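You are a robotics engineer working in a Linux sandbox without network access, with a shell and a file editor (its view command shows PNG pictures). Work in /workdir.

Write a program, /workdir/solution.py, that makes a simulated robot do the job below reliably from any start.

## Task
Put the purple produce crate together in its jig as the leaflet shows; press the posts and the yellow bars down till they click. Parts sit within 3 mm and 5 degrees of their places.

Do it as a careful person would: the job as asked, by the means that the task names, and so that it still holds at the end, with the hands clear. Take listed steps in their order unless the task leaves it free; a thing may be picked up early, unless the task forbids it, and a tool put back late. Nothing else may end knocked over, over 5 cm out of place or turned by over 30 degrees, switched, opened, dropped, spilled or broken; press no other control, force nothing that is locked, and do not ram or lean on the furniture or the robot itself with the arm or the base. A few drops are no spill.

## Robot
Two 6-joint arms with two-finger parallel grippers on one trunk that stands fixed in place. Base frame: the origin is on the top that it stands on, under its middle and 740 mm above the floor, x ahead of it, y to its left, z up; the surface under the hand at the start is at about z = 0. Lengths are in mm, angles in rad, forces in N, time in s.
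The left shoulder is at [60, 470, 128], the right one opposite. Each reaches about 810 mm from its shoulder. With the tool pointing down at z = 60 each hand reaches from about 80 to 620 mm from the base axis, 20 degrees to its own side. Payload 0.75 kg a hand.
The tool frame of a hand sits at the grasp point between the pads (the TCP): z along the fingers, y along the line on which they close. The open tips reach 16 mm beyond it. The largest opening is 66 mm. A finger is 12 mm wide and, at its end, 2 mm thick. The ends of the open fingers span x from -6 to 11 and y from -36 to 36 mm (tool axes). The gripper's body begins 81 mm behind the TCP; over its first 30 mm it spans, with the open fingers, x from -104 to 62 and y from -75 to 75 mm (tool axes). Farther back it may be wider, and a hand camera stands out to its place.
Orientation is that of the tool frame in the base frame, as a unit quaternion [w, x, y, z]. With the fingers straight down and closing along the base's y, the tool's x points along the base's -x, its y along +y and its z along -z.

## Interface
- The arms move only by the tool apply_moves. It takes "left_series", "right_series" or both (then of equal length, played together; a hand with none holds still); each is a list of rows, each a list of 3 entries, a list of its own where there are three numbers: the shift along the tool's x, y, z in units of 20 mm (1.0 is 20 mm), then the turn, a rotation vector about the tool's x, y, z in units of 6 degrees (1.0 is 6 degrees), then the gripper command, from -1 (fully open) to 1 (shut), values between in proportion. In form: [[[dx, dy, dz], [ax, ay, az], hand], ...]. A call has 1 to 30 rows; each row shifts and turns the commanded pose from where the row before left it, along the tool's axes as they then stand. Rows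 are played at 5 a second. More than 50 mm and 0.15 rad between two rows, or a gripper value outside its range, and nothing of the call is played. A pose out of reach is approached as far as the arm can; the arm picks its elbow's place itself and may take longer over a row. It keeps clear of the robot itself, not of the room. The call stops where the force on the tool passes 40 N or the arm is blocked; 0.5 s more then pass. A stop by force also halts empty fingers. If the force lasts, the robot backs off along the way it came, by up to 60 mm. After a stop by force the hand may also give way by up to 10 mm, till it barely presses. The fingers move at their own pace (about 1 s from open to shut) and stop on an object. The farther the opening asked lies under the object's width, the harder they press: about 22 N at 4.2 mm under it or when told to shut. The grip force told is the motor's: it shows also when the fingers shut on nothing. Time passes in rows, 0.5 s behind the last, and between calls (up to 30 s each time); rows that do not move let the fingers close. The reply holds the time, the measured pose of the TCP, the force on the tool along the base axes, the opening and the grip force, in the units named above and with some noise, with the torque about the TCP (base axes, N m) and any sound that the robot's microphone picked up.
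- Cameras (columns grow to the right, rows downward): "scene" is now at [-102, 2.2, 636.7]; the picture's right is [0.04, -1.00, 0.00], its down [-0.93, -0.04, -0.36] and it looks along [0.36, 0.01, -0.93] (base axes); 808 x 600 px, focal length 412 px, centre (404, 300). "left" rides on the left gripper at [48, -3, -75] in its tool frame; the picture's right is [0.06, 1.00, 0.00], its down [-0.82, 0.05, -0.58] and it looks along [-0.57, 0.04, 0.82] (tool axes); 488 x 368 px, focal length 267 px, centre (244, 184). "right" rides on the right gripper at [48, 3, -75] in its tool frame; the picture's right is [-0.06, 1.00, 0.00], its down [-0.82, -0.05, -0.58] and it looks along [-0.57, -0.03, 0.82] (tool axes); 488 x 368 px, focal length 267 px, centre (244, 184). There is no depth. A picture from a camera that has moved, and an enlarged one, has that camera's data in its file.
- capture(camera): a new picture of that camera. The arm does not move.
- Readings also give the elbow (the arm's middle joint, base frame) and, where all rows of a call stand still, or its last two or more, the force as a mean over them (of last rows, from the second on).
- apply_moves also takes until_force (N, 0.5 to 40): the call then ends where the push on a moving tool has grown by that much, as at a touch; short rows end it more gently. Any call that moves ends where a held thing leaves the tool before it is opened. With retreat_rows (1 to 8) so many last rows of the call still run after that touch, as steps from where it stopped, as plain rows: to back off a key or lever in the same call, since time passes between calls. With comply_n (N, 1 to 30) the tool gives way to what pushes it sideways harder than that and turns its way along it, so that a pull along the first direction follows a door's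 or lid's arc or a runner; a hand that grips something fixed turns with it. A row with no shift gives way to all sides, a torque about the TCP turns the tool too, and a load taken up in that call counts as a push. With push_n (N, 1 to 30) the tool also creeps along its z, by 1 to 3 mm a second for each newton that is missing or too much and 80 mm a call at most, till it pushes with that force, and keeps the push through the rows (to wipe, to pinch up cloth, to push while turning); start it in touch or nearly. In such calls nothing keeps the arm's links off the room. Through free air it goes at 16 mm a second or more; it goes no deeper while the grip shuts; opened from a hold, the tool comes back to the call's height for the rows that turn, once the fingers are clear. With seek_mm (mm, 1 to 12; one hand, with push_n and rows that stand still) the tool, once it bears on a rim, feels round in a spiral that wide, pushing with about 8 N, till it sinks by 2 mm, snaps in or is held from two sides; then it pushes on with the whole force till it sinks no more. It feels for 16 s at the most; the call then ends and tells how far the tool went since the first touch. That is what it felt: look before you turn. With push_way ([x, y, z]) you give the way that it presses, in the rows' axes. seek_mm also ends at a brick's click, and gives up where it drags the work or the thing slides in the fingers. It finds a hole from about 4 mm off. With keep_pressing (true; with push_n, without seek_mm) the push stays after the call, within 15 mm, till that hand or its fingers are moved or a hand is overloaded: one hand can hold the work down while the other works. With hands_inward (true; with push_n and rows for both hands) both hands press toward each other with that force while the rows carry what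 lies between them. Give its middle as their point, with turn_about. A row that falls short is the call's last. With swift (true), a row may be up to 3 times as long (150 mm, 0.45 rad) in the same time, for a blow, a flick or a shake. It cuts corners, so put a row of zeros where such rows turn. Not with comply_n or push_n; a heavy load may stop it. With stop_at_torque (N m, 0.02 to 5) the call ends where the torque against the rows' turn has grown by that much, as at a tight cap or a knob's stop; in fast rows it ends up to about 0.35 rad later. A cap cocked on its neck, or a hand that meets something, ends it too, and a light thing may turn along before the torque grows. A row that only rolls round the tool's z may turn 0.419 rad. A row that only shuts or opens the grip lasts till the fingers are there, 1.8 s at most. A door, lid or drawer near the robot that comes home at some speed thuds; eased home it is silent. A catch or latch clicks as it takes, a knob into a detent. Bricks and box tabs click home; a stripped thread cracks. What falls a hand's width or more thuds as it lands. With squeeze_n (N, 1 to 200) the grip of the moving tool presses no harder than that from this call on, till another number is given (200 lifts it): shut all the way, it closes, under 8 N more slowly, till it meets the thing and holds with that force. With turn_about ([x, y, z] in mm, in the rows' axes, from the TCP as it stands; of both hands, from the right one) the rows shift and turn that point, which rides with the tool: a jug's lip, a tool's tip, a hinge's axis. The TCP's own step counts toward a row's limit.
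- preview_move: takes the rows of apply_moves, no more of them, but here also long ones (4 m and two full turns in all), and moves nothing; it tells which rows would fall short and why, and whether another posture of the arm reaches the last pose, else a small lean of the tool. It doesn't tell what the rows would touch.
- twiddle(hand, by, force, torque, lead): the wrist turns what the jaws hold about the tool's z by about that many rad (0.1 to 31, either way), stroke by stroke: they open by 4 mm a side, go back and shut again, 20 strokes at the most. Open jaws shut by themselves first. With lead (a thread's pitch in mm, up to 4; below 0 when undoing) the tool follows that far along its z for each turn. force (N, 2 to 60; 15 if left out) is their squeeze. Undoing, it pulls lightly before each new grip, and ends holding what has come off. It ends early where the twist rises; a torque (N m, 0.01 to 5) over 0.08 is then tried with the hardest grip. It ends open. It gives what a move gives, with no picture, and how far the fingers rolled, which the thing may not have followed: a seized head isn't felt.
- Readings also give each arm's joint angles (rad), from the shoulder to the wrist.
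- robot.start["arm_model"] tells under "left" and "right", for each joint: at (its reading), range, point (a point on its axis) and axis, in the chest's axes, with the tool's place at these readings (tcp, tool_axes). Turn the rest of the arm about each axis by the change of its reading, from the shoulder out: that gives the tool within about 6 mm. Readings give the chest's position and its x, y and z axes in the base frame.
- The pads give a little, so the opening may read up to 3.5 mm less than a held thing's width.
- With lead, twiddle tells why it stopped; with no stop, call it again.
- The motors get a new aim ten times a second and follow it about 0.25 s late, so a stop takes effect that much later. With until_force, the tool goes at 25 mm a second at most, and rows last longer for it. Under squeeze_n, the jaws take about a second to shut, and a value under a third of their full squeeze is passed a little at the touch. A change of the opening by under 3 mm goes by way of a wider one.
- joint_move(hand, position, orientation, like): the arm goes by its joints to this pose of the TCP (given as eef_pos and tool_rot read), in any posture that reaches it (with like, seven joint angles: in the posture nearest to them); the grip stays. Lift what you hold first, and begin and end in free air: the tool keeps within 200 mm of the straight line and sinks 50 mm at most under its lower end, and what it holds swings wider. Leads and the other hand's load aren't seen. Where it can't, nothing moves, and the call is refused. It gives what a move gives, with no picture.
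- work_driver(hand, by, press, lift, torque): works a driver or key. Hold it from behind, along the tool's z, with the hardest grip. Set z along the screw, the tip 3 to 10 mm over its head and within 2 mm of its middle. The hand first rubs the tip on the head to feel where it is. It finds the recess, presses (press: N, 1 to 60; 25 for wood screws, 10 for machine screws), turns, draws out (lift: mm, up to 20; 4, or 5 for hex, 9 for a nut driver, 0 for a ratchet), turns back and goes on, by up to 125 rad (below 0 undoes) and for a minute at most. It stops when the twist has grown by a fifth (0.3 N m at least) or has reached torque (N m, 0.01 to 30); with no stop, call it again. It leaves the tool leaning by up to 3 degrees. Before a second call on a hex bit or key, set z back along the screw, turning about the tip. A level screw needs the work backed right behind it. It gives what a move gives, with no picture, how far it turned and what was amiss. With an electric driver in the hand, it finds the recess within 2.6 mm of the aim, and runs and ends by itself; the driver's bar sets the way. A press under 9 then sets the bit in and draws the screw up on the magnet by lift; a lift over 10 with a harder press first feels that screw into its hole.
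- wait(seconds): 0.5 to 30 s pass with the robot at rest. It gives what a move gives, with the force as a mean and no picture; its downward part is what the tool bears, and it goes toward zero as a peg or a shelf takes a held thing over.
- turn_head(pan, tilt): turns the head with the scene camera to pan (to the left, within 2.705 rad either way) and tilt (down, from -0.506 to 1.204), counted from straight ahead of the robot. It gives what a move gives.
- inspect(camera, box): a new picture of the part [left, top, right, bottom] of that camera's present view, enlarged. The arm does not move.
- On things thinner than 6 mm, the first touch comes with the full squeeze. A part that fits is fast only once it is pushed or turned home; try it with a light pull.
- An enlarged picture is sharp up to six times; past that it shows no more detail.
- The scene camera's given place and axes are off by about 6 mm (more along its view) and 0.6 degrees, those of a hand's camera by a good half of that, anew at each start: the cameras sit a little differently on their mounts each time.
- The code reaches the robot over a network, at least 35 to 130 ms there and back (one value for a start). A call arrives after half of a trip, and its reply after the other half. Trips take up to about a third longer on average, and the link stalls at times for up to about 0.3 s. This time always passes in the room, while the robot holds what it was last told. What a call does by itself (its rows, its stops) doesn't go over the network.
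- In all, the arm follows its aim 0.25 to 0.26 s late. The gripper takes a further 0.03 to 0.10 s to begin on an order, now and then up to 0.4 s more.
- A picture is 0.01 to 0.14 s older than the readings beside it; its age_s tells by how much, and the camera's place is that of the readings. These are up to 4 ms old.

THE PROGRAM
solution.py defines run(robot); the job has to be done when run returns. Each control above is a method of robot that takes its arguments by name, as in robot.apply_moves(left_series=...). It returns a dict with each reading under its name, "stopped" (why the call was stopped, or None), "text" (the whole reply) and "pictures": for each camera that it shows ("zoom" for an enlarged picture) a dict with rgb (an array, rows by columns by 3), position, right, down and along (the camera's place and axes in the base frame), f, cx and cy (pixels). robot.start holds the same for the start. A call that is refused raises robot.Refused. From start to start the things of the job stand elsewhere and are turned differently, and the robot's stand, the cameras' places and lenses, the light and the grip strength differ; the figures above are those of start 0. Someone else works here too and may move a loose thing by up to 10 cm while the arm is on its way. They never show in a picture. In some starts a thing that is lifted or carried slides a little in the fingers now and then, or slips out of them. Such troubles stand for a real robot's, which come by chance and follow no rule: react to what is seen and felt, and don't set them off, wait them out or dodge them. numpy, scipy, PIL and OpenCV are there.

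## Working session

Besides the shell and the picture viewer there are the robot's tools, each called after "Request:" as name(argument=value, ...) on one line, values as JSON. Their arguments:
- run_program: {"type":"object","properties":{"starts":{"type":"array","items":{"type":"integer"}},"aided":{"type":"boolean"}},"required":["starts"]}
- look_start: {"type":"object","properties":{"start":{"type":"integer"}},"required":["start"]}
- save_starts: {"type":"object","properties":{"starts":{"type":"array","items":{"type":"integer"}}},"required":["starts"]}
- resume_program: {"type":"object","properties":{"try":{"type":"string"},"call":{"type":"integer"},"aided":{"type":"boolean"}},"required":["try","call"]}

Start 0 reads:
time: 0.0
left_eef_pos: [403.2, 259.3, 216.0]
left_tool_rot: [-0.01, 0.002, 1.0, 0.006]
left_wrist_force: [0.5, -0.1, 0.3]
left_torque: [-0.05, -0.01, 0.01]
left_opening: 66.0
left_finger_force: 0.0
left_joint angles: [0.552, 0.162, 0.0, 1.403, -0.002, 1.599, 0.548]
left_elbow: [151.8, 412.4, 410.0]
right_eef_pos: [394.7, -469.2, 209.0]
right_tool_rot: [-0.01, 0.001, 1.0, -0.001]
right_wrist_force: [0.6, 0.1, -0.2]
right_torque: [0.03, -0.01, 0.02]
right_opening: 66.0
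right_finger_force: 0.1
right_joint angles: [0.003, -0.066, 0.0, 1.714, -0.002, 1.515, 0.005]
right_elbow: [98.5, -471.0, 430.4]
chest position: [-0.0, -0.0, 127.9]
chest axes: [[1.0, 0.0, 0.0], [0.0, 1.0, 0.0], [0.0, 0.0, 1.0]]
head pan, tilt: [0.038, 1.201]
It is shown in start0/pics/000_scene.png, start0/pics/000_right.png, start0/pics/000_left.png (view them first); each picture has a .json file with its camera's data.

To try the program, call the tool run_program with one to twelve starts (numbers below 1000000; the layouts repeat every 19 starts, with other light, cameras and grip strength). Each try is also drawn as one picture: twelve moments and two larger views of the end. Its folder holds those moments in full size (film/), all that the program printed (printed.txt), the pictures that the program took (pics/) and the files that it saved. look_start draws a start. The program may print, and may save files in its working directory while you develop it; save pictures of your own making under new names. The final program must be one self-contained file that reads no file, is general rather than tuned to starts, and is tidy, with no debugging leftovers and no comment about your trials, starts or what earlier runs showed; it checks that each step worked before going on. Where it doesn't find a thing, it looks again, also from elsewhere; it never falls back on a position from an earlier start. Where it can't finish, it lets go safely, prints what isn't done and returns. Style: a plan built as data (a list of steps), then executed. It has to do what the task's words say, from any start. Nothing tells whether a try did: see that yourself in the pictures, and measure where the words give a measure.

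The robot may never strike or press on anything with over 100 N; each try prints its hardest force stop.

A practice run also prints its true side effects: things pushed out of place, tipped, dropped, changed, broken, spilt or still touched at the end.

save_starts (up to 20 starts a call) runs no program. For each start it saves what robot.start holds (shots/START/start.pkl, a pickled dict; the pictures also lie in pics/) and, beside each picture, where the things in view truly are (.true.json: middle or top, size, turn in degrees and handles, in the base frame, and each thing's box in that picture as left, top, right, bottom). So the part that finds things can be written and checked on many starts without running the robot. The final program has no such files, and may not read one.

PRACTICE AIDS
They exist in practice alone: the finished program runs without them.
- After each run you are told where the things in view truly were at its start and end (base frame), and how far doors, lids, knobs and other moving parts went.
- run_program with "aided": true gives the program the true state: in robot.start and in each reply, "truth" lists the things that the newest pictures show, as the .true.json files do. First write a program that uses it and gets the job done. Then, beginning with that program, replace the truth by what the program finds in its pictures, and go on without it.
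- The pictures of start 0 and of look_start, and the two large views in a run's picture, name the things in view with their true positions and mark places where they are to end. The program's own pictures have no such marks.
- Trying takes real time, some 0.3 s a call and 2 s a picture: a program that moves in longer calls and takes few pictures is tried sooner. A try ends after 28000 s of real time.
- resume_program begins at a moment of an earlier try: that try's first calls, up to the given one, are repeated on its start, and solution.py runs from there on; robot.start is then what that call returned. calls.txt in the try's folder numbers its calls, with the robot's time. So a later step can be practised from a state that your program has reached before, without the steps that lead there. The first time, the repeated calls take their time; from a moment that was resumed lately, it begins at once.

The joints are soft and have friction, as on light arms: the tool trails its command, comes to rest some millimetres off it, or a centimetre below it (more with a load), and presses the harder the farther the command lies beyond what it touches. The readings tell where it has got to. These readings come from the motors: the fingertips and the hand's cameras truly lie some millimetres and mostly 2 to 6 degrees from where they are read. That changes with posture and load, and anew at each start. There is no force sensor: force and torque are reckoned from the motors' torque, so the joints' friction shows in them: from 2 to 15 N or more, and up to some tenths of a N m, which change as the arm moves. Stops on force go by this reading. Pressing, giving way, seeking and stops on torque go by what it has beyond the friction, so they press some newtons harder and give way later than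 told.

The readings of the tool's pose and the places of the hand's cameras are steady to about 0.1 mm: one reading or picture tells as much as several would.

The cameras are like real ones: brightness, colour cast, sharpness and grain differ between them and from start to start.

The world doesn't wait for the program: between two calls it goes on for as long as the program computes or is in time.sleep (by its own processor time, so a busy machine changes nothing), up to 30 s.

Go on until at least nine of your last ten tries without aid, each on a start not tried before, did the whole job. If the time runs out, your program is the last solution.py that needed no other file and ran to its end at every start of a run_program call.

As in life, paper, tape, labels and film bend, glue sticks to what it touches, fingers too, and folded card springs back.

```bash
cd /workdir; ls -laR . | head -50; cat start0/pics/*.json; nproc; free -g
```

```text
.:
total 16
drwxr-xr-x  4 agent agent 4096 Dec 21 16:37 .
drwxr-xr-x 22 root  root  4096 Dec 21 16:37 ..
drwxr-xr-x  2 agent agent 4096 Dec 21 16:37 pics
drwxr-xr-x  3 agent agent 4096 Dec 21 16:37 start0

./pics:
total 8
drwxr-xr-x 2 agent agent 4096 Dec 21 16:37 .
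drwxr-xr-x 4 agent agent 4096 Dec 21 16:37 ..

./start0:
total 12
drwxr-xr-x 3 agent agent 4096 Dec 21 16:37 .
drwxr-xr-x 4 agent agent 4096 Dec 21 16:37 ..
drwxr-xr-x 2 agent agent 4096 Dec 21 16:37 pics

./start0/pics:
total 1004
drwxr-xr-x 2 agent agent   4096 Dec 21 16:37 .
drwxr-xr-x 3 agent agent   4096 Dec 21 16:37 ..
-rw-r--r-- 1 agent agent    195 Jan  1  1970 000_left.json
-rw-r--r-- 1 agent agent 208152 Jan  1  1970 000_left.png
-rw-r--r-- 1 agent agent    196 Jan  1  1970 000_right.json
-rw-r--r-- 1 agent agent 191577 Jan  1  1970 000_right.png
-rw-r--r-- 1 agent agent    192 Jan  1  1970 000_scene.json
-rw-r--r-- 1 agent agent 605162 Jan  1  1970 000_scene.png
{"position": [355.7, 255.1, 291.2], "right": [-0.0566, 0.9983, 0.0144], "down": [0.8284, 0.0389, 0.5589], "along": [0.5574, 0.0436, -0.8292], "f": 266.7, "cx": 244.0, "cy": 184.0, "age_s": 0.041}{"position": [348.7, -465.2, 283.7], "right": [0.0611, 0.9981, -0.003], "down": [0.8284, -0.0491, 0.558], "along": [0.5567, -0.0365, -0.8299], "f": 266.7, "cx": 244.0, "cy": 184.0, "age_s": 0.036}{"position": [-102.0, 2.2, 636.7], "right": [0.0382, -0.9993, 0.0], "down": [-0.9314, -0.0356, -0.3624], "along": [0.3621, 0.0138, -0.932], "f": 411.8, "cx": 404.0, "cy": 300.0, "age_s": 0.03}2
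               total        used        free      shared  buff/cache   available
Mem:               3           0           3           0           0           3
Swap:              0           0           0
```

View /workdir/start0/pics/000_scene.png

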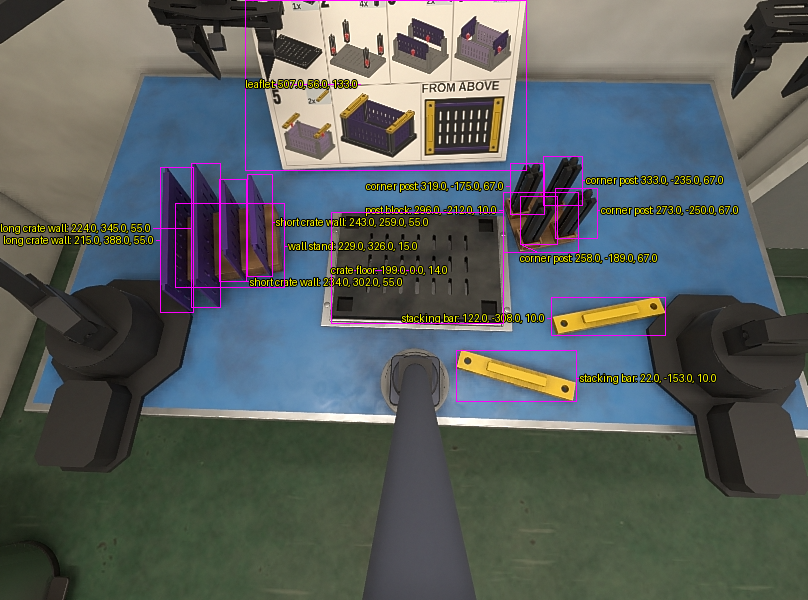

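View /workdir/start0/pics/000_right.png

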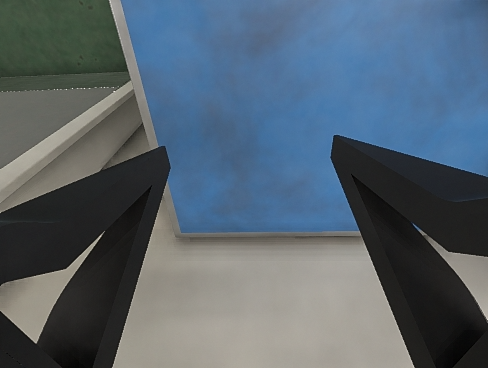

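View /workdir/start0/pics/000_left.png

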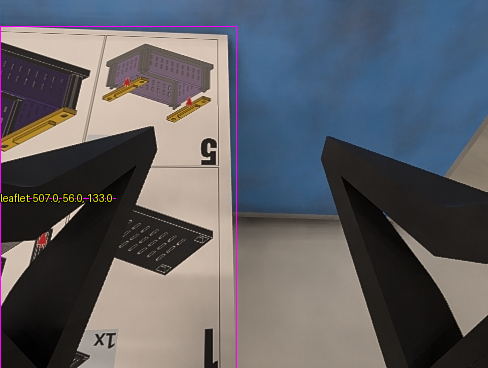

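Request:
save_starts(starts=[0,1,2,3,4,5,6,7,8,9,10,11,12,13,14,15,16,17,18])

```text
shots/0: start.pkl, pics/000_scene.true.json, pics/000_right.true.json, pics/000_left.true.json
shots/1: start.pkl, pics/000_scene.true.json, pics/000_right.true.json, pics/000_left.true.json
shots/2: start.pkl, pics/000_scene.true.json, pics/000_right.true.json, pics/000_left.true.json
shots/3: start.pkl, pics/000_scene.true.json, pics/000_right.true.json, pics/000_left.true.json
shots/4: start.pkl, pics/000_scene.true.json, pics/000_right.true.json, pics/000_left.true.json
shots/5: start.pkl, pics/000_scene.true.json, pics/000_right.true.json, pics/000_left.true.json
shots/6: start.pkl, pics/000_scene.true.json, pics/000_right.true.json, pics/000_left.true.json
shots/7: start.pkl, pics/000_scene.true.json, pics/000_right.true.json, pics/000_left.true.json
shots/8: start.pkl, pics/000_scene.true.json, pics/000_right.true.json, pics/000_left.true.json
shots/9: start.pkl, pics/000_scene.true.json, pics/000_right.true.json, pics/000_left.true.json
shots/10: start.pkl, pics/000_scene.true.json, pics/000_right.true.json, pics/000_left.true.json
shots/11: start.pkl, pics/000_scene.true.json, pics/000_right.true.json, pics/000_left.true.json
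shots/12: start.pkl, pics/000_scene.true.json, pics/000_right.true.json, pics/000_left.true.json
shots/13: start.pkl, pics/000_scene.true.json, pics/000_right.true.json, pics/000_left.true.json
shots/14: start.pkl, pics/000_scene.true.json, pics/000_right.true.json, pics/000_left.true.json
shots/15: start.pkl, pics/000_scene.true.json, pics/000_right.true.json, pics/000_left.true.json
shots/16: start.pkl, pics/000_scene.true.json, pics/000_right.true.json, pics/000_left.true.json
shots/17: start.pkl, pics/000_scene.true.json, pics/000_right.true.json, pics/000_left.true.json
shots/18: start.pkl, pics/000_scene.true.json, pics/000_right.true.json, pics/000_left.true.json
```

```bash
cd /workdir; cat shots/0/pics/000_scene.true.json; echo; python3 -c "
import pickle
s=pickle.load(open('shots/0/start.pkl','rb'))
for k,v in s.items():
    if k=='pictures':
        for c,p in v.items():
            print(c,{kk:(vv if kk!='rgb' else vv.shape) for kk,vv in p.items()})
    else: print(k,repr(v))
"; python3 -V; pip list 2>/dev/null
```

```text
{"time_s": 0.0, "things": [{"name": "long crate wall", "centre": [215.0, 388.0, 55.0], "size": [217.0, 10.0, 94.0], "yaw": 13.0, "tilt": 3, "foot_top_z": [8.0, 102.0], "box": [160, 167, 193, 312]}, {"name": "long crate wall", "centre": [224.0, 345.0, 55.0], "size": [217.0, 10.0, 94.0], "yaw": 13.0, "tilt": 3, "foot_top_z": [8.0, 102.0], "box": [191, 163, 220, 307]}, {"name": "short crate wall", "centre": [234.0, 302.0, 55.0], "size": [137.0, 10.0, 94.0], "yaw": 13.0, "tilt": 3, "foot_top_z": [8.0, 102.0], "box": [219, 179, 246, 281]}, {"name": "short crate wall", "centre": [243.0, 259.0, 55.0], "size": [137.0, 10.0, 94.0], "yaw": 13.0, "tilt": 3, "foot_top_z": [8.0, 102.0], "box": [247, 174, 272, 276]}, {"name": "corner post", "centre": [258.0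, -189.0, 67.0], "size": [24.0, 24.0, 122.0], "yaw": -76.0, "tilt": 0, "foot_top_z": [6.0, 128.0], "box": [520, 196, 557, 244]}, {"name": "corner post", "centre": [319.0, -175.0, 67.0], "size": [24.0, 24.0, 122.0], "yaw": -76.0, "tilt": 0, "foot_top_z": [6.0, 128.0], "box": [510, 163, 544, 214]}, {"name": "corner post", "centre": [273.0, -250.0, 67.0], "size": [24.0, 24.0, 122.0], "yaw": -76.0, "tilt": 0, "foot_top_z": [6.0, 128.0], "box": [555, 188, 597, 238]}, {"name": "corner post", "centre": [333.0, -235.0, 67.0], "size": [24.0, 24.0, 122.0], "yaw": -76.0, "tilt": 0, "foot_top_z": [6.0, 128.0], "box": [543, 156, 582, 205]}, {"name": "stacking bar", "centre": [22.0, -153.0, 10.0], "size": [28.0, 178.0, 20.0], "yaw": -15.0, "tilt": 0, "foot_top_z": [0.0, 20.0], "box": [456, 350, 576, 401]}, {"name": "stacking bar", "centre": [122.0, -308.0, 10.0], "size": [28.0, 178.0, 20.0], "yaw": 13.0, "tilt": 0, "foot_top_z": [0.0, 20.0], "box": [551, 297, 665, 335]}, {"name": "leaflet", "centre": [507.0, 56.0, 133.0], "size": [420.0, 193.0, 265.0], "yaw": -86.0, "tilt": 0, "foot_top_z": [0.0, 265.0], "box": [245, 0, 526, 170]}, {"name": "wall stand", "centre": [229.0, 326.0, 15.0], "size": [172.0, 120.0, 30.0], "yaw": -77.0, "tilt": 0, "foot_top_z": [0.0, 30.0], "box": [175, 203, 284, 287]}, {"name": "post block", "centre": [296.0, -212.0, 10.0], "size": [100.0, 100.0, 20.0], "yaw": -76.0, "tilt": 0, "foot_top_z": [0.0, 20.0], "box": [503, 192, 578, 252]}, {"name": "crate floor", "centre": [199.0, 0.0, 14.0], "size": [270.0, 190.0, 20.0], "yaw": -90.0, "tilt": 0, "foot_top_z": [4.0, 24.0], "box": [331, 212, 503, 323]}]}
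stopped None
text 'time: 0.0\nleft_eef_pos: [403.2, 259.3, 216.0]\nleft_tool_rot: [-0.01, 0.002, 1.0, 0.006]\nleft_wrist_force: [0.5, -0.1, 0.3]\nleft_torque: [-0.05, -0.01, 0.01]\nleft_opening: 66.0\nleft_finger_force: 0.0\nleft_joint angles: [0.552, 0.162, 0.0, 1.403, -0.002, 1.599, 0.548]\nleft_elbow: [151.8, 412.4, 410.0]\nright_eef_pos: [394.7, -469.2, 209.0]\nright_tool_rot: [-0.01, 0.001, 1.0, -0.001]\nright_wrist_force: [0.6, 0.1, -0.2]\nright_torque: [0.03, -0.01, 0.02]\nright_opening: 66.0\nright_finger_force: 0.1\nright_joint angles: [0.003, -0.066, 0.0, 1.714, -0.002, 1.515, 0.005]\nright_elbow: [98.5, -471.0, 430.4]\nchest position: [-0.0, -0.0, 127.9]\nchest axes: [[1.0, 0.0, 0.0], [0.0, 1.0, 0.0], [0.0, 0.0, 1.0]]\nhead pan, tilt: [0.038, 1.201]'
time 0.0
left_eef_pos [403.2, 259.3, 216.0]
left_tool_rot [-0.01, 0.002, 1.0, 0.006]
left_wrist_force [0.5, -0.1, 0.3]
left_torque [-0.05, -0.01, 0.01]
left_opening 66.0
left_finger_force 0.0
left_joint angles [0.552, 0.162, 0.0, 1.403, -0.002, 1.599, 0.548]
left_elbow [151.8, 412.4, 410.0]
right_eef_pos [394.7, -469.2, 209.0]
right_tool_rot [-0.01, 0.001, 1.0, -0.001]
right_wrist_force [0.6, 0.1, -0.2]
right_torque [0.03, -0.01, 0.02]
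right_opening 66.0
right_finger_force 0.1
right_joint angles [0.003, -0.066, 0.0, 1.714, -0.002, 1.515, 0.005]
right_elbow [98.5, -471.0, 430.4]
chest position [-0.0, -0.0, 127.9]
chest axes [[1.0, 0.0, 0.0], [0.0, 1.0, 0.0], [0.0, 0.0, 1.0]]
head pan, tilt [0.038, 1.201]
scene {'position': array([-102. ,    2.2,  636.7]), 'right': array([ 0.0382, -0.9993,  0.    ]), 'down': array([-0.9314, -0.0356, -0.3624]), 'along': array([ 0.3621,  0.0138, -0.932 ]), 'f': 411.8, 'cx': 404.0, 'cy': 300.0, 'age_s': 0.03, 'rgb': (600, 808, 3)}
right {'position': array([ 348.7, -465.2,  283.7]), 'right': array([ 0.0611,  0.9981, -0.003 ]), 'down': array([ 0.8284, -0.0491,  0.558 ]), 'along': array([ 0.5567, -0.0365, -0.8299]), 'f': 266.7, 'cx': 244.0, 'cy': 184.0, 'age_s': 0.036, 'rgb': (368, 488, 3)}
left {'position': array([355.7, 255.1, 291.2]), 'right': array([-0.0566,  0.9983,  0.0144]), 'down': array([0.8284, 0.0389, 0.5589]), 'along': array([ 0.5574,  0.0436, -0.8292]), 'f': 266.7, 'cx': 244.0, 'cy': 184.0, 'age_s': 0.041, 'rgb': (368, 488, 3)}
arm_model {'left': {'at': [0.55117, 0.16266, 0.0, 1.40377, -0.00087, 1.59855, 0.54716], 'range': [[-3.05433, 3.05433], [-1.81514, 1.22173], [0.0, 0.0], [0.03491, 3.10669], [-3.05433, 3.05433], [-1.8326, 2.19911], [-3.05433, 3.05433]], 'point': [[60.0, 470.0, -48.0], [60.0, 470.0, 0.0], [60.0, 470.0, 0.0], [151.4, 413.8, 286.4], [321.8, 309.0, 287.3], [407.0, 256.6, 287.7], [405.0, 258.0, 183.0]], 'axis': [[0.0, 0.0, -1.0], [0.5238, 0.8519, 0.0], [0.0, 0.0, 0.0], [0.5238, 0.8519, 0.0], [-0.8519, 0.5238, -0.0043], [0.5238, 0.8519, 0.0009], [0.0194, -0.013, 0.9997]], 'slides': [False, False, False, False, False, False, False], 'tcp': [403.2, 259.2, 88.0], 'tool_axes': [[-0.9998, 0.0031, 0.0186], [0.0033, 0.9999, 0.013], [-0.0186, 0.013, -0.9997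]]}, 'right': {'at': [0.00384, -0.06702, 0.0, 1.71374, -0.00209, 1.51477, 0.00471], 'range': [[-3.05433, 3.05433], [-1.81514, 1.22173], [0.0, 0.0], [0.03491, 3.10669], [-3.05433, 3.05433], [-1.8326, 2.19911], [-3.05433, 3.05433]], 'point': [[60.0, -470.0, -48.0], [60.0, -470.0, 0.0], [60.0, -470.0, 0.0], [99.3, -469.9, 303.4], [298.7, -469.1, 288.2], [398.4, -468.7, 280.6], [396.4, -468.9, 175.9]], 'axis': [[0.0, 0.0, 1.0], [-0.0038, 1.0, 0.0], [0.0, 0.0, 0.0], [-0.0038, 1.0, 0.0], [0.9971, 0.0038, -0.0758], [-0.004, 1.0, -0.0021], [-0.0198, -0.0022, -0.9998]], 'slides': [False, False, False, False, False, False, False], 'tcp': [394.6, -469.2, 80.9], 'tool_axes': [[-0.9998, 0.0016, 0.019], [0.0016, 1.0, -0.0022], [-0.019, -0.0022, -0.9998]]}}
Python 3.13.15
```

```bash
cd /workdir; mkdir -p tmp; python3 -c "
from PIL import Image
for j,grp in enumerate([range(0,6),range(6,12),range(12,19)]):
    grp=list(grp)
    W=Image.new('RGB',(808*2,460*((len(grp)+1)//2)))
    for i,s in enumerate(grp):
        im=Image.open(f'shots/{s}/pics/000_scene.png').crop((0,0,808,460))
        W.paste(im,((i%2)*808,(i//2)*460))
    W.save(f'tmp/all{j}.png')
"
```

```text
(no output)
```

View /workdir/tmp/all0.png

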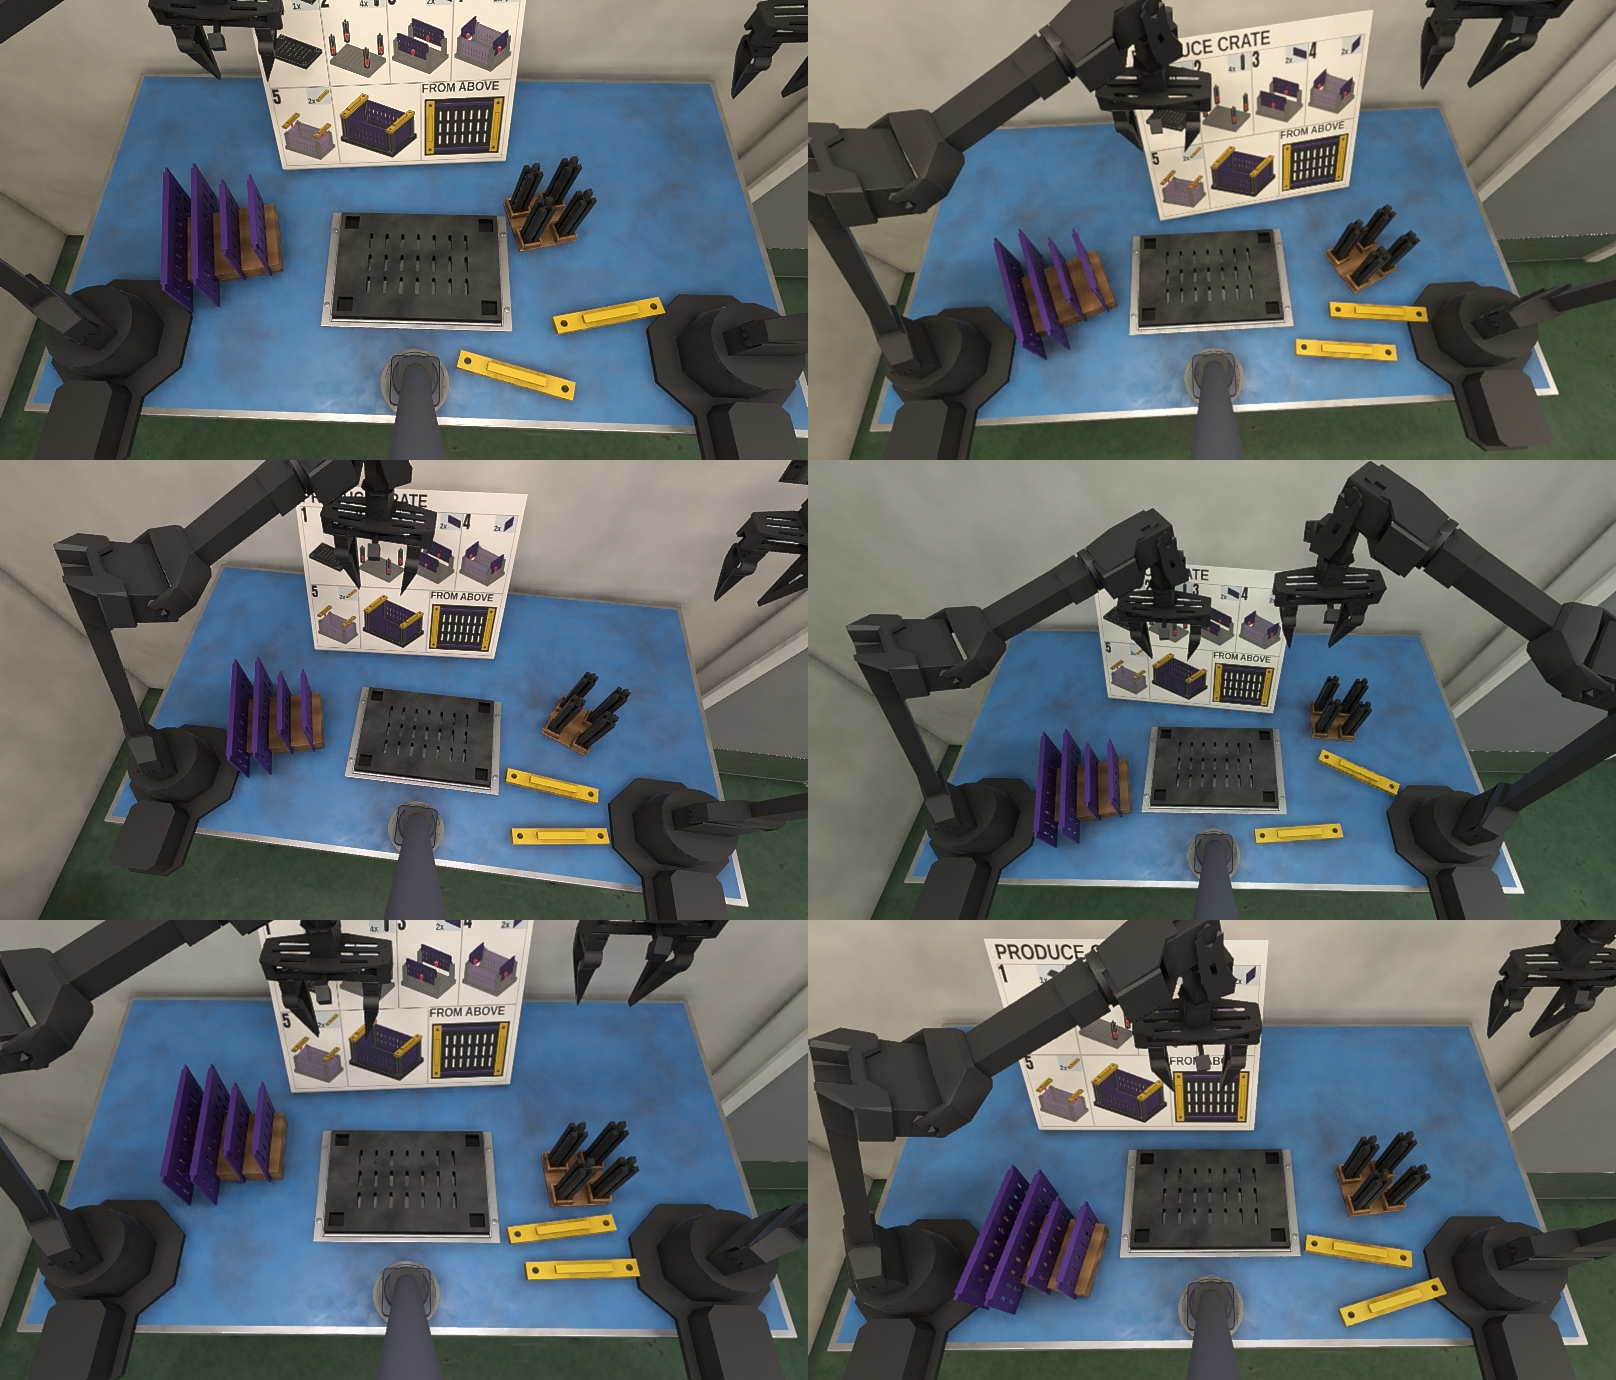

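View /workdir/tmp/all1.png

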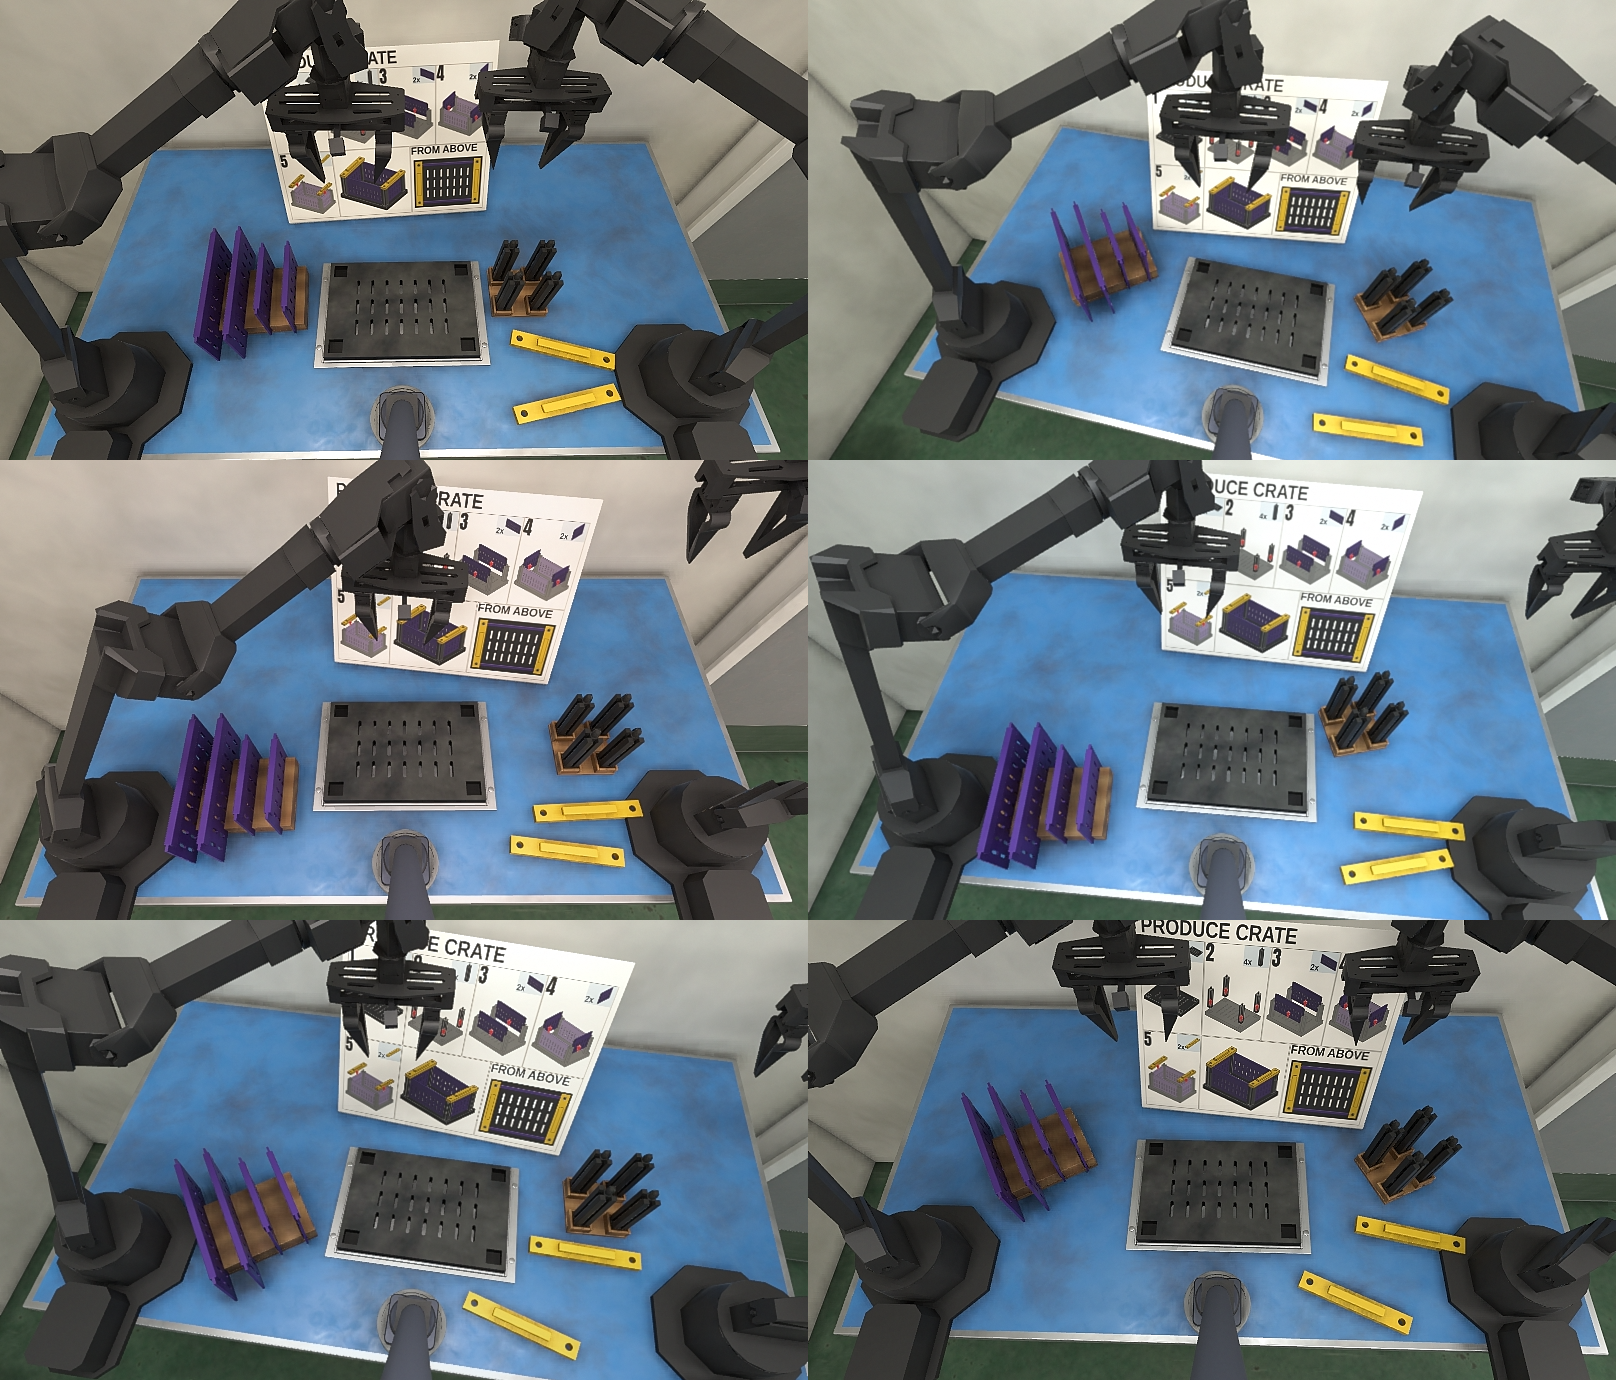

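```bash
cd /workdir; python3 -c "
import json,pickle
for s in range(19):
    t=json.load(open(f'shots/{s}/pics/000_scene.true.json'))['things']
    st=pickle.load(open(f'shots/{s}/start.pkl','rb'))
    print(s, st['left_eef_pos'], st['right_eef_pos'], st['pictures']['scene']['position'], st['pictures']['scene']['f'], st['head pan, tilt'])
    print('   ',' | '.join(f\"{x['name'][:9]} {int(x['centre'][0])},{int(x['centre'][1])},{int(x['centre'][2])} {int(x['yaw'])}\" for x in t if x['name'] not in ('corner post',) and 'crate wall' not in x['name']), sorted(set((x['name'][:6],tuple(x['size'])) for x in t if 'crate' in x['name'] or 'corner' in x['name'])) if s<3 else '')
"; python3 -c "import numpy,scipy,cv2,PIL;print(numpy.__version__,scipy.__version__,cv2.__version__,PIL.__version__)"; python3 -c "import matplotlib"; python3 -c "import mujoco"
```

```text
0 [403.2, 259.3, 216.0] [394.7, -469.2, 209.0] [-102.     2.2  636.7] 411.8 [0.038, 1.201]
    stacking  22,-153,10 -15 | stacking  122,-308,10 13 | leaflet 507,56,133 -86 | wall stan 229,326,15 -77 | post bloc 296,-212,10 -76 | crate flo 199,0,14 -90 [('corner', (24.0, 24.0, 122.0)), ('crate ', (270.0, 190.0, 20.0)), ('long c', (217.0, 10.0, 94.0)), ('short ', (137.0, 10.0, 94.0))]
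1 [345.5, 71.0, 214.6] [355.3, -347.6, 294.6] [-102.    -2.3  636.7] 343.7 [-0.038, 1.201]
    stacking  41,-240,10 -7 | stacking  109,-314,10 -7 | leaflet 468,-96,133 -81 | crate flo 199,0,14 -90 | post bloc 218,-304,10 -64 | wall stan 176,281,15 -69 [('corner', (24.0, 24.0, 122.0)), ('crate ', (270.0, 190.0, 20.0)), ('long c', (217.0, 10.0, 94.0)), ('short ', (137.0, 10.0, 94.0))]
2 [338.6, 100.8, 259.4] [395.6, -469.2, 250.8] [-102.5    7.6  636.7] 336.1 [0.133, 1.201]
    stacking  25,-269,10 7 | stacking  124,-257,10 -7 | leaflet 502,80,133 -86 | crate flo 199,0,14 -90 | post bloc 265,-307,10 -116 | wall stan 184,307,15 -75 [('corner', (24.0, 24.0, 122.0)), ('crate ', (270.0, 190.0, 20.0)), ('long c', (217.0, 10.0, 94.0)), ('short ', (137.0, 10.0, 94.0))]
3 [340.6, 89.2, 215.2] [315.7, -157.8, 272.9] [-95.4   1.6 642. ] 309.9 [0.024, 1.115]
    stacking  51,-173,10 5 | stacking  193,-322,10 -28 | leaflet 466,57,133 -96 | crate flo 199,0,14 -90 | post bloc 328,-285,10 -95 | wall stan 133,271,15 -79 
4 [339.6, 94.8, 215.5] [337.2, -247.3, 271.6] [-1.019e+02 -2.000e-01  6.367e+02] 398.6 [-0.002, 1.201]
    stacking  47,-280,10 2 | stacking  115,-257,10 8 | leaflet 497,18,133 -87 | crate flo 199,0,14 -90 | post bloc 209,-293,10 -87 | wall stan 263,307,15 -88 
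5 [287.2, 21.2, 214.3] [394.8, -468.8, 206.3] [-100.8   -0.9  637.5] 382.0 [-0.016, 1.187]
    stacking  13,-296,10 16 | stacking  99,-252,10 -10 | crate flo 199,0,14 -90 | leaflet 447,122,133 -90 | post bloc 220,-292,10 -83 | wall stan 99,272,15 -101 
6 [280.6, 69.5, 274.3] [313.3, -164.0, 266.8] [-94.9  -0.8 642.3] 376.3 [-0.012, 1.108]
    stacking  24,-272,10 12 | stacking  117,-282,10 -16 | post bloc 234,-218,10 -91 | crate flo 199,0,14 -90 | leaflet 515,32,133 -86 | wall stan 218,263,15 -86 
7 [277.0, 83.2, 273.3] [314.9, -158.3, 245.9] [-95.7  13.6 642.8] 355.1 [0.209, 1.101]
    stacking  33,-225,10 5 | stacking  132,-273,10 -8 | post bloc 266,-261,10 -61 | leaflet 481,54,133 -82 | crate flo 199,0,14 -90 | wall stan 242,309,15 -54 
8 [287.5, -0.1, 213.9] [315.5, -376.5, 325.3] [-9.810e+01 -2.000e-01  6.397e+02] 396.9 [-0.002, 1.15]
    stacking  22,-258,10 -7 | stacking  89,-304,10 3 | crate flo 199,0,14 -90 | leaflet 468,-82,133 -98 | post bloc 207,-317,10 -90 | wall stan 116,270,15 -88 
9 [343.0, 80.5, 215.2] [394.5, -468.5, 209.2] [-98.8   5.8 639.2] 387.5 [0.094, 1.157]
    stacking  29,-279,10 14 | stacking  97,-306,10 -2 | leaflet 520,-56,133 -93 | crate flo 199,0,14 -90 | post bloc 279,-224,10 -74 | wall stan 84,286,15 -85 
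10 [343.1, 80.0, 215.0] [394.6, -469.6, 208.2] [-98.7   9.8 639.8] 404.2 [0.159, 1.148]
    stacking  27,-163,10 -17 | stacking  158,-264,10 -2 | leaflet 458,-25,133 -95 | crate flo 199,0,14 -90 | post bloc 245,-285,10 -87 | wall stan 127,278,15 -55 
11 [332.5, 119.5, 241.6] [352.9, -222.4, 217.1] [-102.     1.4  636.7] 402.8 [0.024, 1.201]
    stacking  14,-216,10 -23 | stacking  128,-320,10 -12 | leaflet 454,-66,133 -95 | post bloc 252,-310,10 -63 | crate flo 199,0,14 -90 | wall stan 262,326,15 -61 
12 [341.1, 89.5, 214.9] [318.8, -152.6, 236.2] [-9.870e+01 -3.000e-01  6.391e+02] 392.0 [-0.005, 1.159]
    stacking  49,-303,10 9 | stacking  148,-267,10 27 | leaflet 514,34,133 -86 | post bloc 309,-222,10 -103 | crate flo 199,0,14 -90 | wall stan 184,275,15 -100 
13 [341.0, 88.8, 214.9] [336.9, -247.4, 251.9] [-9.390e+01 -2.000e-01  6.432e+02] 340.4 [-0.002, 1.096]
    stacking  40,-297,10 -13 | stacking  116,-279,10 5 | leaflet 494,-124,133 -92 | crate flo 199,0,14 -90 | post bloc 220,-303,10 -117 | wall stan 230,285,15 -95 
14 [342.1, 86.6, 215.2] [394.7, -471.0, 213.2] [-88.8  -6.3 648.4] 319.3 [-0.089, 1.019]
    stacking  20,-274,10 -4 | stacking  181,-275,10 16 | leaflet 525,-12,133 -91 | crate flo 199,0,14 -90 | post bloc 304,-299,10 -74 | wall stan 239,309,15 -110 
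15 [340.2, 91.2, 214.8] [348.9, -228.8, 217.2] [-91.9  -2.1 643. ] 383.5 [-0.031, 1.077]
    stacking  3,-268,10 7 | stacking  211,-326,10 -9 | leaflet 520,74,133 -91 | post bloc 319,-294,10 -70 | crate flo 199,0,14 -90 | wall stan 289,292,15 -97 
16 [333.1, 118.9, 261.5] [373.2, -185.6, 216.3] [-98.2  -1.1 639.6] 334.6 [-0.017, 1.152]
    stacking  2,-250,10 7 | stacking  114,-324,10 26 | leaflet 483,-129,133 -84 | post bloc 295,-207,10 -91 | crate flo 199,0,14 -90 | wall stan 258,293,15 -75 
17 [346.7, 62.1, 214.8] [286.4, -207.3, 279.0] [-97.3  -2.8 640.3] 372.5 [-0.045, 1.14]
    stacking  45,-265,10 -5 | stacking  148,-276,10 20 | leaflet 472,65,133 -91 | crate flo 199,0,14 -90 | post bloc 262,-291,10 -88 | wall stan 208,273,15 -81 
18 [350.6, 32.4, 214.2] [312.4, -278.2, 285.1] [-9.320e+01 -1.000e-01  6.438e+02] 357.8 [0.0, 1.086]
    stacking  57,-285,10 4 | stacking  130,-322,10 -4 | leaflet 509,-26,133 -85 | crate flo 199,-50,14 -90 | post bloc 219,-308,10 -91 | wall stan 204,263,15 -125 
2.3.5 1.16.1 4.12.0 12.3.0Traceback (most recent call last):
  File "<string>", line 1, in <module>
    import matplotlib
ModuleNotFoundError: No module named 'matplotlib'
```

```bash
cd /workdir; cat > solution.py <<'EOF'
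import numpy as np, pickle
def run(robot):
    r=robot.apply_moves(left_series=[[[0,1.5,-0.5],[0,0,0],-1]]*6)
    print(r['text'])
    print({k:v for k,v in r.items() if k not in('text','pictures')}, list(r['pictures']))
    for box in ([270,60,530,180],[320,200,420,275],[420,260,520,335],[495,150,605,255],[150,155,300,320],[450,335,585,410],[150,155,225,215],[150,255,225,320]):
        r=robot.inspect(camera='scene',box=box)
        p=r['pictures']['zoom']
        print(box,p['rgb'].shape,{k:v for k,v in p.items() if k!='rgb'})
    r=robot.turn_head(pan=0.1,tilt=0.8)
    print(r['text'],list(r['pictures']))
    r=robot.capture(camera='scene')
    r=robot.inspect(camera='scene',box=[280,130,560,340])
    print(r['text'])
EOF
```

```text
(no output)
```

Request:
run_program(starts=[0], aided=true)

```text
start 0: the program ran to its end; ended at 4 s after 12 calls; force stops 0; side effects: none; picture: runs/002_start0/film.png
truly, at the start (base frame, mm): long crate wall middle [215.0, 388.0, 55.0], turned 13.0 degrees; long crate wall middle [224.0, 345.0, 55.0], turned 13.0 degrees; short crate wall middle [234.0, 302.0, 55.0], turned 13.0 degrees; short crate wall middle [243.0, 259.0, 55.0], turned 13.0 degrees; corner post middle [258.0, -189.0, 67.0], turned -76.0 degrees; corner post middle [319.0, -175.0, 67.0], turned -76.0 degrees; corner post middle [273.0, -250.0, 67.0], turned -76.0 degrees; corner post middle [333.0, -235.0, 67.0], turned -76.0 degrees; stacking bar middle [22.0, -153.0, 10.0], turned -15.0 degrees; stacking bar middle [122.0, -308.0, 10.0], turned 13.0 degrees; leaflet middle [507.0, 56.0, 133.0], turned -86.0 degrees; wall stand middle [229.0, 326.0, 15.0], turned -77.0 degrees; post block middle [296.0, -212.0, 10.0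], turned -76.0 degrees; crate floor middle [199.0, 0.0, 14.0], turned -90.0 degrees
truly, at the end (base frame, mm): long crate wall middle [215.0, 388.0, 55.0], turned 13.0 degrees; long crate wall middle [224.0, 345.0, 55.0], turned 13.0 degrees; short crate wall middle [234.0, 302.0, 55.0], turned 13.0 degrees; short crate wall middle [243.0, 259.0, 55.0], turned 13.0 degrees; corner post middle [258.0, -189.0, 67.0], turned -76.0 degrees; corner post middle [319.0, -175.0, 67.0], turned -76.0 degrees; corner post middle [273.0, -250.0, 67.0], turned -76.0 degrees; corner post middle [333.0, -235.0, 67.0], turned -76.0 degrees; stacking bar middle [22.0, -153.0, 10.0], turned -15.0 degrees; stacking bar middle [122.0, -308.0, 10.0], turned 13.0 degrees; wall stand middle [229.0, 326.0, 15.0], turned -77.0 degrees; post block middle [296.0, -212.0, 10.0], turned -76.0 degrees; leaflet middle [507.0, 56.0, 133.0], turned -86.0 degrees
ray([ 0.3621,  0.0138, -0.932 ]), 'f': 3294.7, 'cx': 676.0, 'cy': 800.0, 'age_s': 0.049}
[420, 260, 520, 335] (600, 808, 3) {'position': array([-102. ,    2.2,  636.7]), 'right': array([ 0.0382, -0.9993,  0.    ]), 'down': array([-0.9314, -0.0356, -0.3624]), 'along': array([ 0.3621,  0.0138, -0.932 ]), 'f': 3294.7, 'cx': -124.0, 'cy': 320.0, 'age_s': 0.033}
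[495, 150, 605, 255] (600, 808, 3) {'position': array([-102. ,    2.2,  636.7]), 'right': array([ 0.0382, -0.9993,  0.    ]), 'down': array([-0.9314, -0.0356, -0.3624]), 'along': array([ 0.3621,  0.0138, -0.932 ]), 'f': 2353.4, 'cx': -430.3, 'cy': 857.1, 'age_s': 0.049}
[150, 155, 300, 320] (600, 808, 3) {'position': array([-102. ,    2.2,  636.7]), 'right': array([ 0.0382, -0.9993,  0.    ]), 'down': array([-0.9314, -0.0356, -0.3624]), 'along': array([ 0.3621,  0.0138, -0.932 ]), 'f': 1497.6, 'cx': 1054.9, 'cy': 527.3, 'age_s': 0.053}
[450, 335, 585, 410] (600, 808, 3) {'position': array([-102. ,    2.2,  636.7]), 'right': array([ 0.0382, -0.9993,  0.    ]), 'down': array([-0.9314, -0.0356, -0.3624]), 'along': array([ 0.3621,  0.0138, -0.932 ]), 'f': 2465.0, 'cx': -275.3, 'cy': -133.9, 'age_s': 0.046}
[150, 155, 225, 215] (600, 808, 3) {'position': array([-102. ,    2.2,  636.7]), 'right': array([ 0.0382, -0.9993,  0.    ]), 'down': array([-0.9314, -0.0356, -0.3624]), 'along': array([ 0.3621,  0.0138, -0.932 ]), 'f': 4118.4, 'cx': 2569.0, 'cy': 1450.0, 'age_s': 0.05}
[150, 255, 225, 320] (600, 808, 3) {'position': array([-102. ,    2.2,  636.7]), 'right': array([ 0.0382, -0.9993,  0.    ]), 'down': array([-0.9314, -0.0356, -0.3624]), 'along': array([ 0.3621,  0.0138, -0.932 ]), 'f': 3801.6, 'cx': 2402.5, 'cy': 415.4, 'age_s': 0.033}
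time: 3.6
left_eef_pos: [401.6, 437.8, 271.0]
left_tool_rot: [-0.019, 0.002, 1.0, 0.004]
left_wrist_force: [0.0, -0.5, -3.1]
left_torque: [-0.06, -0.04, 0.08]
left_opening: 66.0
left_finger_force: 0.1
left_joint angles: [0.096, -0.019, 0.0, 1.45, -0.003, 1.749, 0.091]
left_elbow: [112.7, 464.3, 428.5]
right_eef_pos: [394.5, -469.2, 209.0]
right_tool_rot: [-0.01, 0.001, 1.0, -0.001]
right_wrist_force: [-0.2, 0.4, 0.1]
right_torque: [-0.02, -0.09, 0.0]
right_opening: 66.0
right_finger_force: 0.1
right_joint angles: [0.003, -0.066, 0.0, 1.714, -0.002, 1.515, 0.005]
right_elbow: [98.5, -471.0, 430.4]
chest position: [-0.0, -0.0, 127.9]
chest axes: [[1.0, 0.0, 0.0], [0.0, 1.0, 0.0], [0.0, 0.0, 1.0]]
head pan, tilt: [0.099, 0.798] []
2.86 times; it has an f, cx and cy of its own
```

```bash
cd /workdir; ls -R runs/002_start0 | head -70; head -c 3500 runs/002_start0/printed.txt | cut -c1-900; cat runs/002_start0/calls.txt
```

```text
runs/002_start0:
calls.txt
film
film.png
pics
printed.txt
solution.py

runs/002_start0/film:
00_0s.png
01_0s.png
02_0s.png
03_4s.png
04_4s.png
05_4s.png
06_4s.png
07_4s.png
08_4s.png
09_4s.png
10_4s.png
11_4s.png

runs/002_start0/pics:
000_left.json
000_left.png
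000_right.json
000_right.png
000_scene.json
000_scene.png
002_zoom.json
002_zoom.png
003_zoom.json
003_zoom.png
004_zoom.json
004_zoom.png
005_zoom.json
005_zoom.png
006_zoom.json
006_zoom.png
007_zoom.json
007_zoom.png
008_zoom.json
008_zoom.png
009_zoom.json
009_zoom.png
011_scene.json
011_scene.png
012_zoom.json
012_zoom.png
time: 1.8
left_eef_pos: [401.8, 437.6, 270.3]
left_tool_rot: [-0.02, 0.0, 1.0, 0.003]
left_wrist_force: [0.3, -0.9, -3.8]
left_torque: [-0.05, -0.04, 0.04]
left_opening: 66.0
left_finger_force: 0.1
left_joint angles: [0.096, -0.017, 0.0, 1.452, -0.003, 1.749, 0.096]
left_elbow: [112.7, 464.3, 428.5]
right_eef_pos: [394.6, -469.2, 209.0]
right_tool_rot: [-0.01, 0.001, 1.0, -0.001]
right_wrist_force: [0.5, -1.0, 0.3]
right_torque: [-0.05, -0.03, -0.01]
right_opening: 66.0
right_finger_force: 0.0
right_joint angles: [0.003, -0.066, 0.0, 1.714, -0.002, 1.515, 0.005]
right_elbow: [98.5, -471.0, 430.4]
left joints allow a turn about the tool's z of: [3.142, -2.967]
chest position: [-0.0, -0.0, 127.9]
chest axes: [[1.0, 0.0, 0.0], [0.0, 1.0, 0.0], [0.0, 0.0, 1.0]]
head pan, tilt: [0.038, 1.201]
{'stopped': None, 'time': 1.8, 'left_eef_pos': [401.8, 437.6, 270.3], 'left_tool_rot': [-0.02, 0.0, 1.0, 0.003], 'left_wrist_force': [0.3, -0.9, -3.8], 'left_torque': [-0.05, -0.04, 0.04], 'left_opening': 66.0, 'left_finger_force': 0.1, 'left_joint angles': [0.096, -0.017, 0.0, 1.452, -0.003, 1.749, 0.096], 'left_elbow': [112.7, 464.3, 428.5], 'right_eef_pos': [394.6, -469.2, 209.0], 'right_tool_rot': [-0.01, 0.001, 1.0, -0.001], 'right_wrist_force': [0.5, -1.0, 0.3], 'right_torque': [-0.05, -0.03, -0.01], 'right_opening': 66.0, 'right_finger_force': 0.0, 'right_joint angles': [0.003, -0.066, 0.0, 1.714, -0.002, 1.515, 0.005], 'right_elbow': [98.5, -471.0, 430.4],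 "left joints allow a turn about the tool's z of": [3.142, -2.967], 'chest position': [-0.0, -0.0, 127.9], 'chest axes': [[1.0, 0.0, 0.0], [0.0, 1.0, 0.0], [0.0, 0.0, 1.0]], 'head pan, tilt': [0.038, 1.201], 'truth': [{'name': '
1 1.8 s apply_moves
2 1.8 s inspect
3 1.9 s inspect
4 1.9 s inspect
5 2.0 s inspect
6 2.0 s inspect
7 2.1 s inspect
8 2.2 s inspect
9 2.2 s inspect
10 3.6 s turn_head
11 3.6 s capture
12 3.7 s inspect
```

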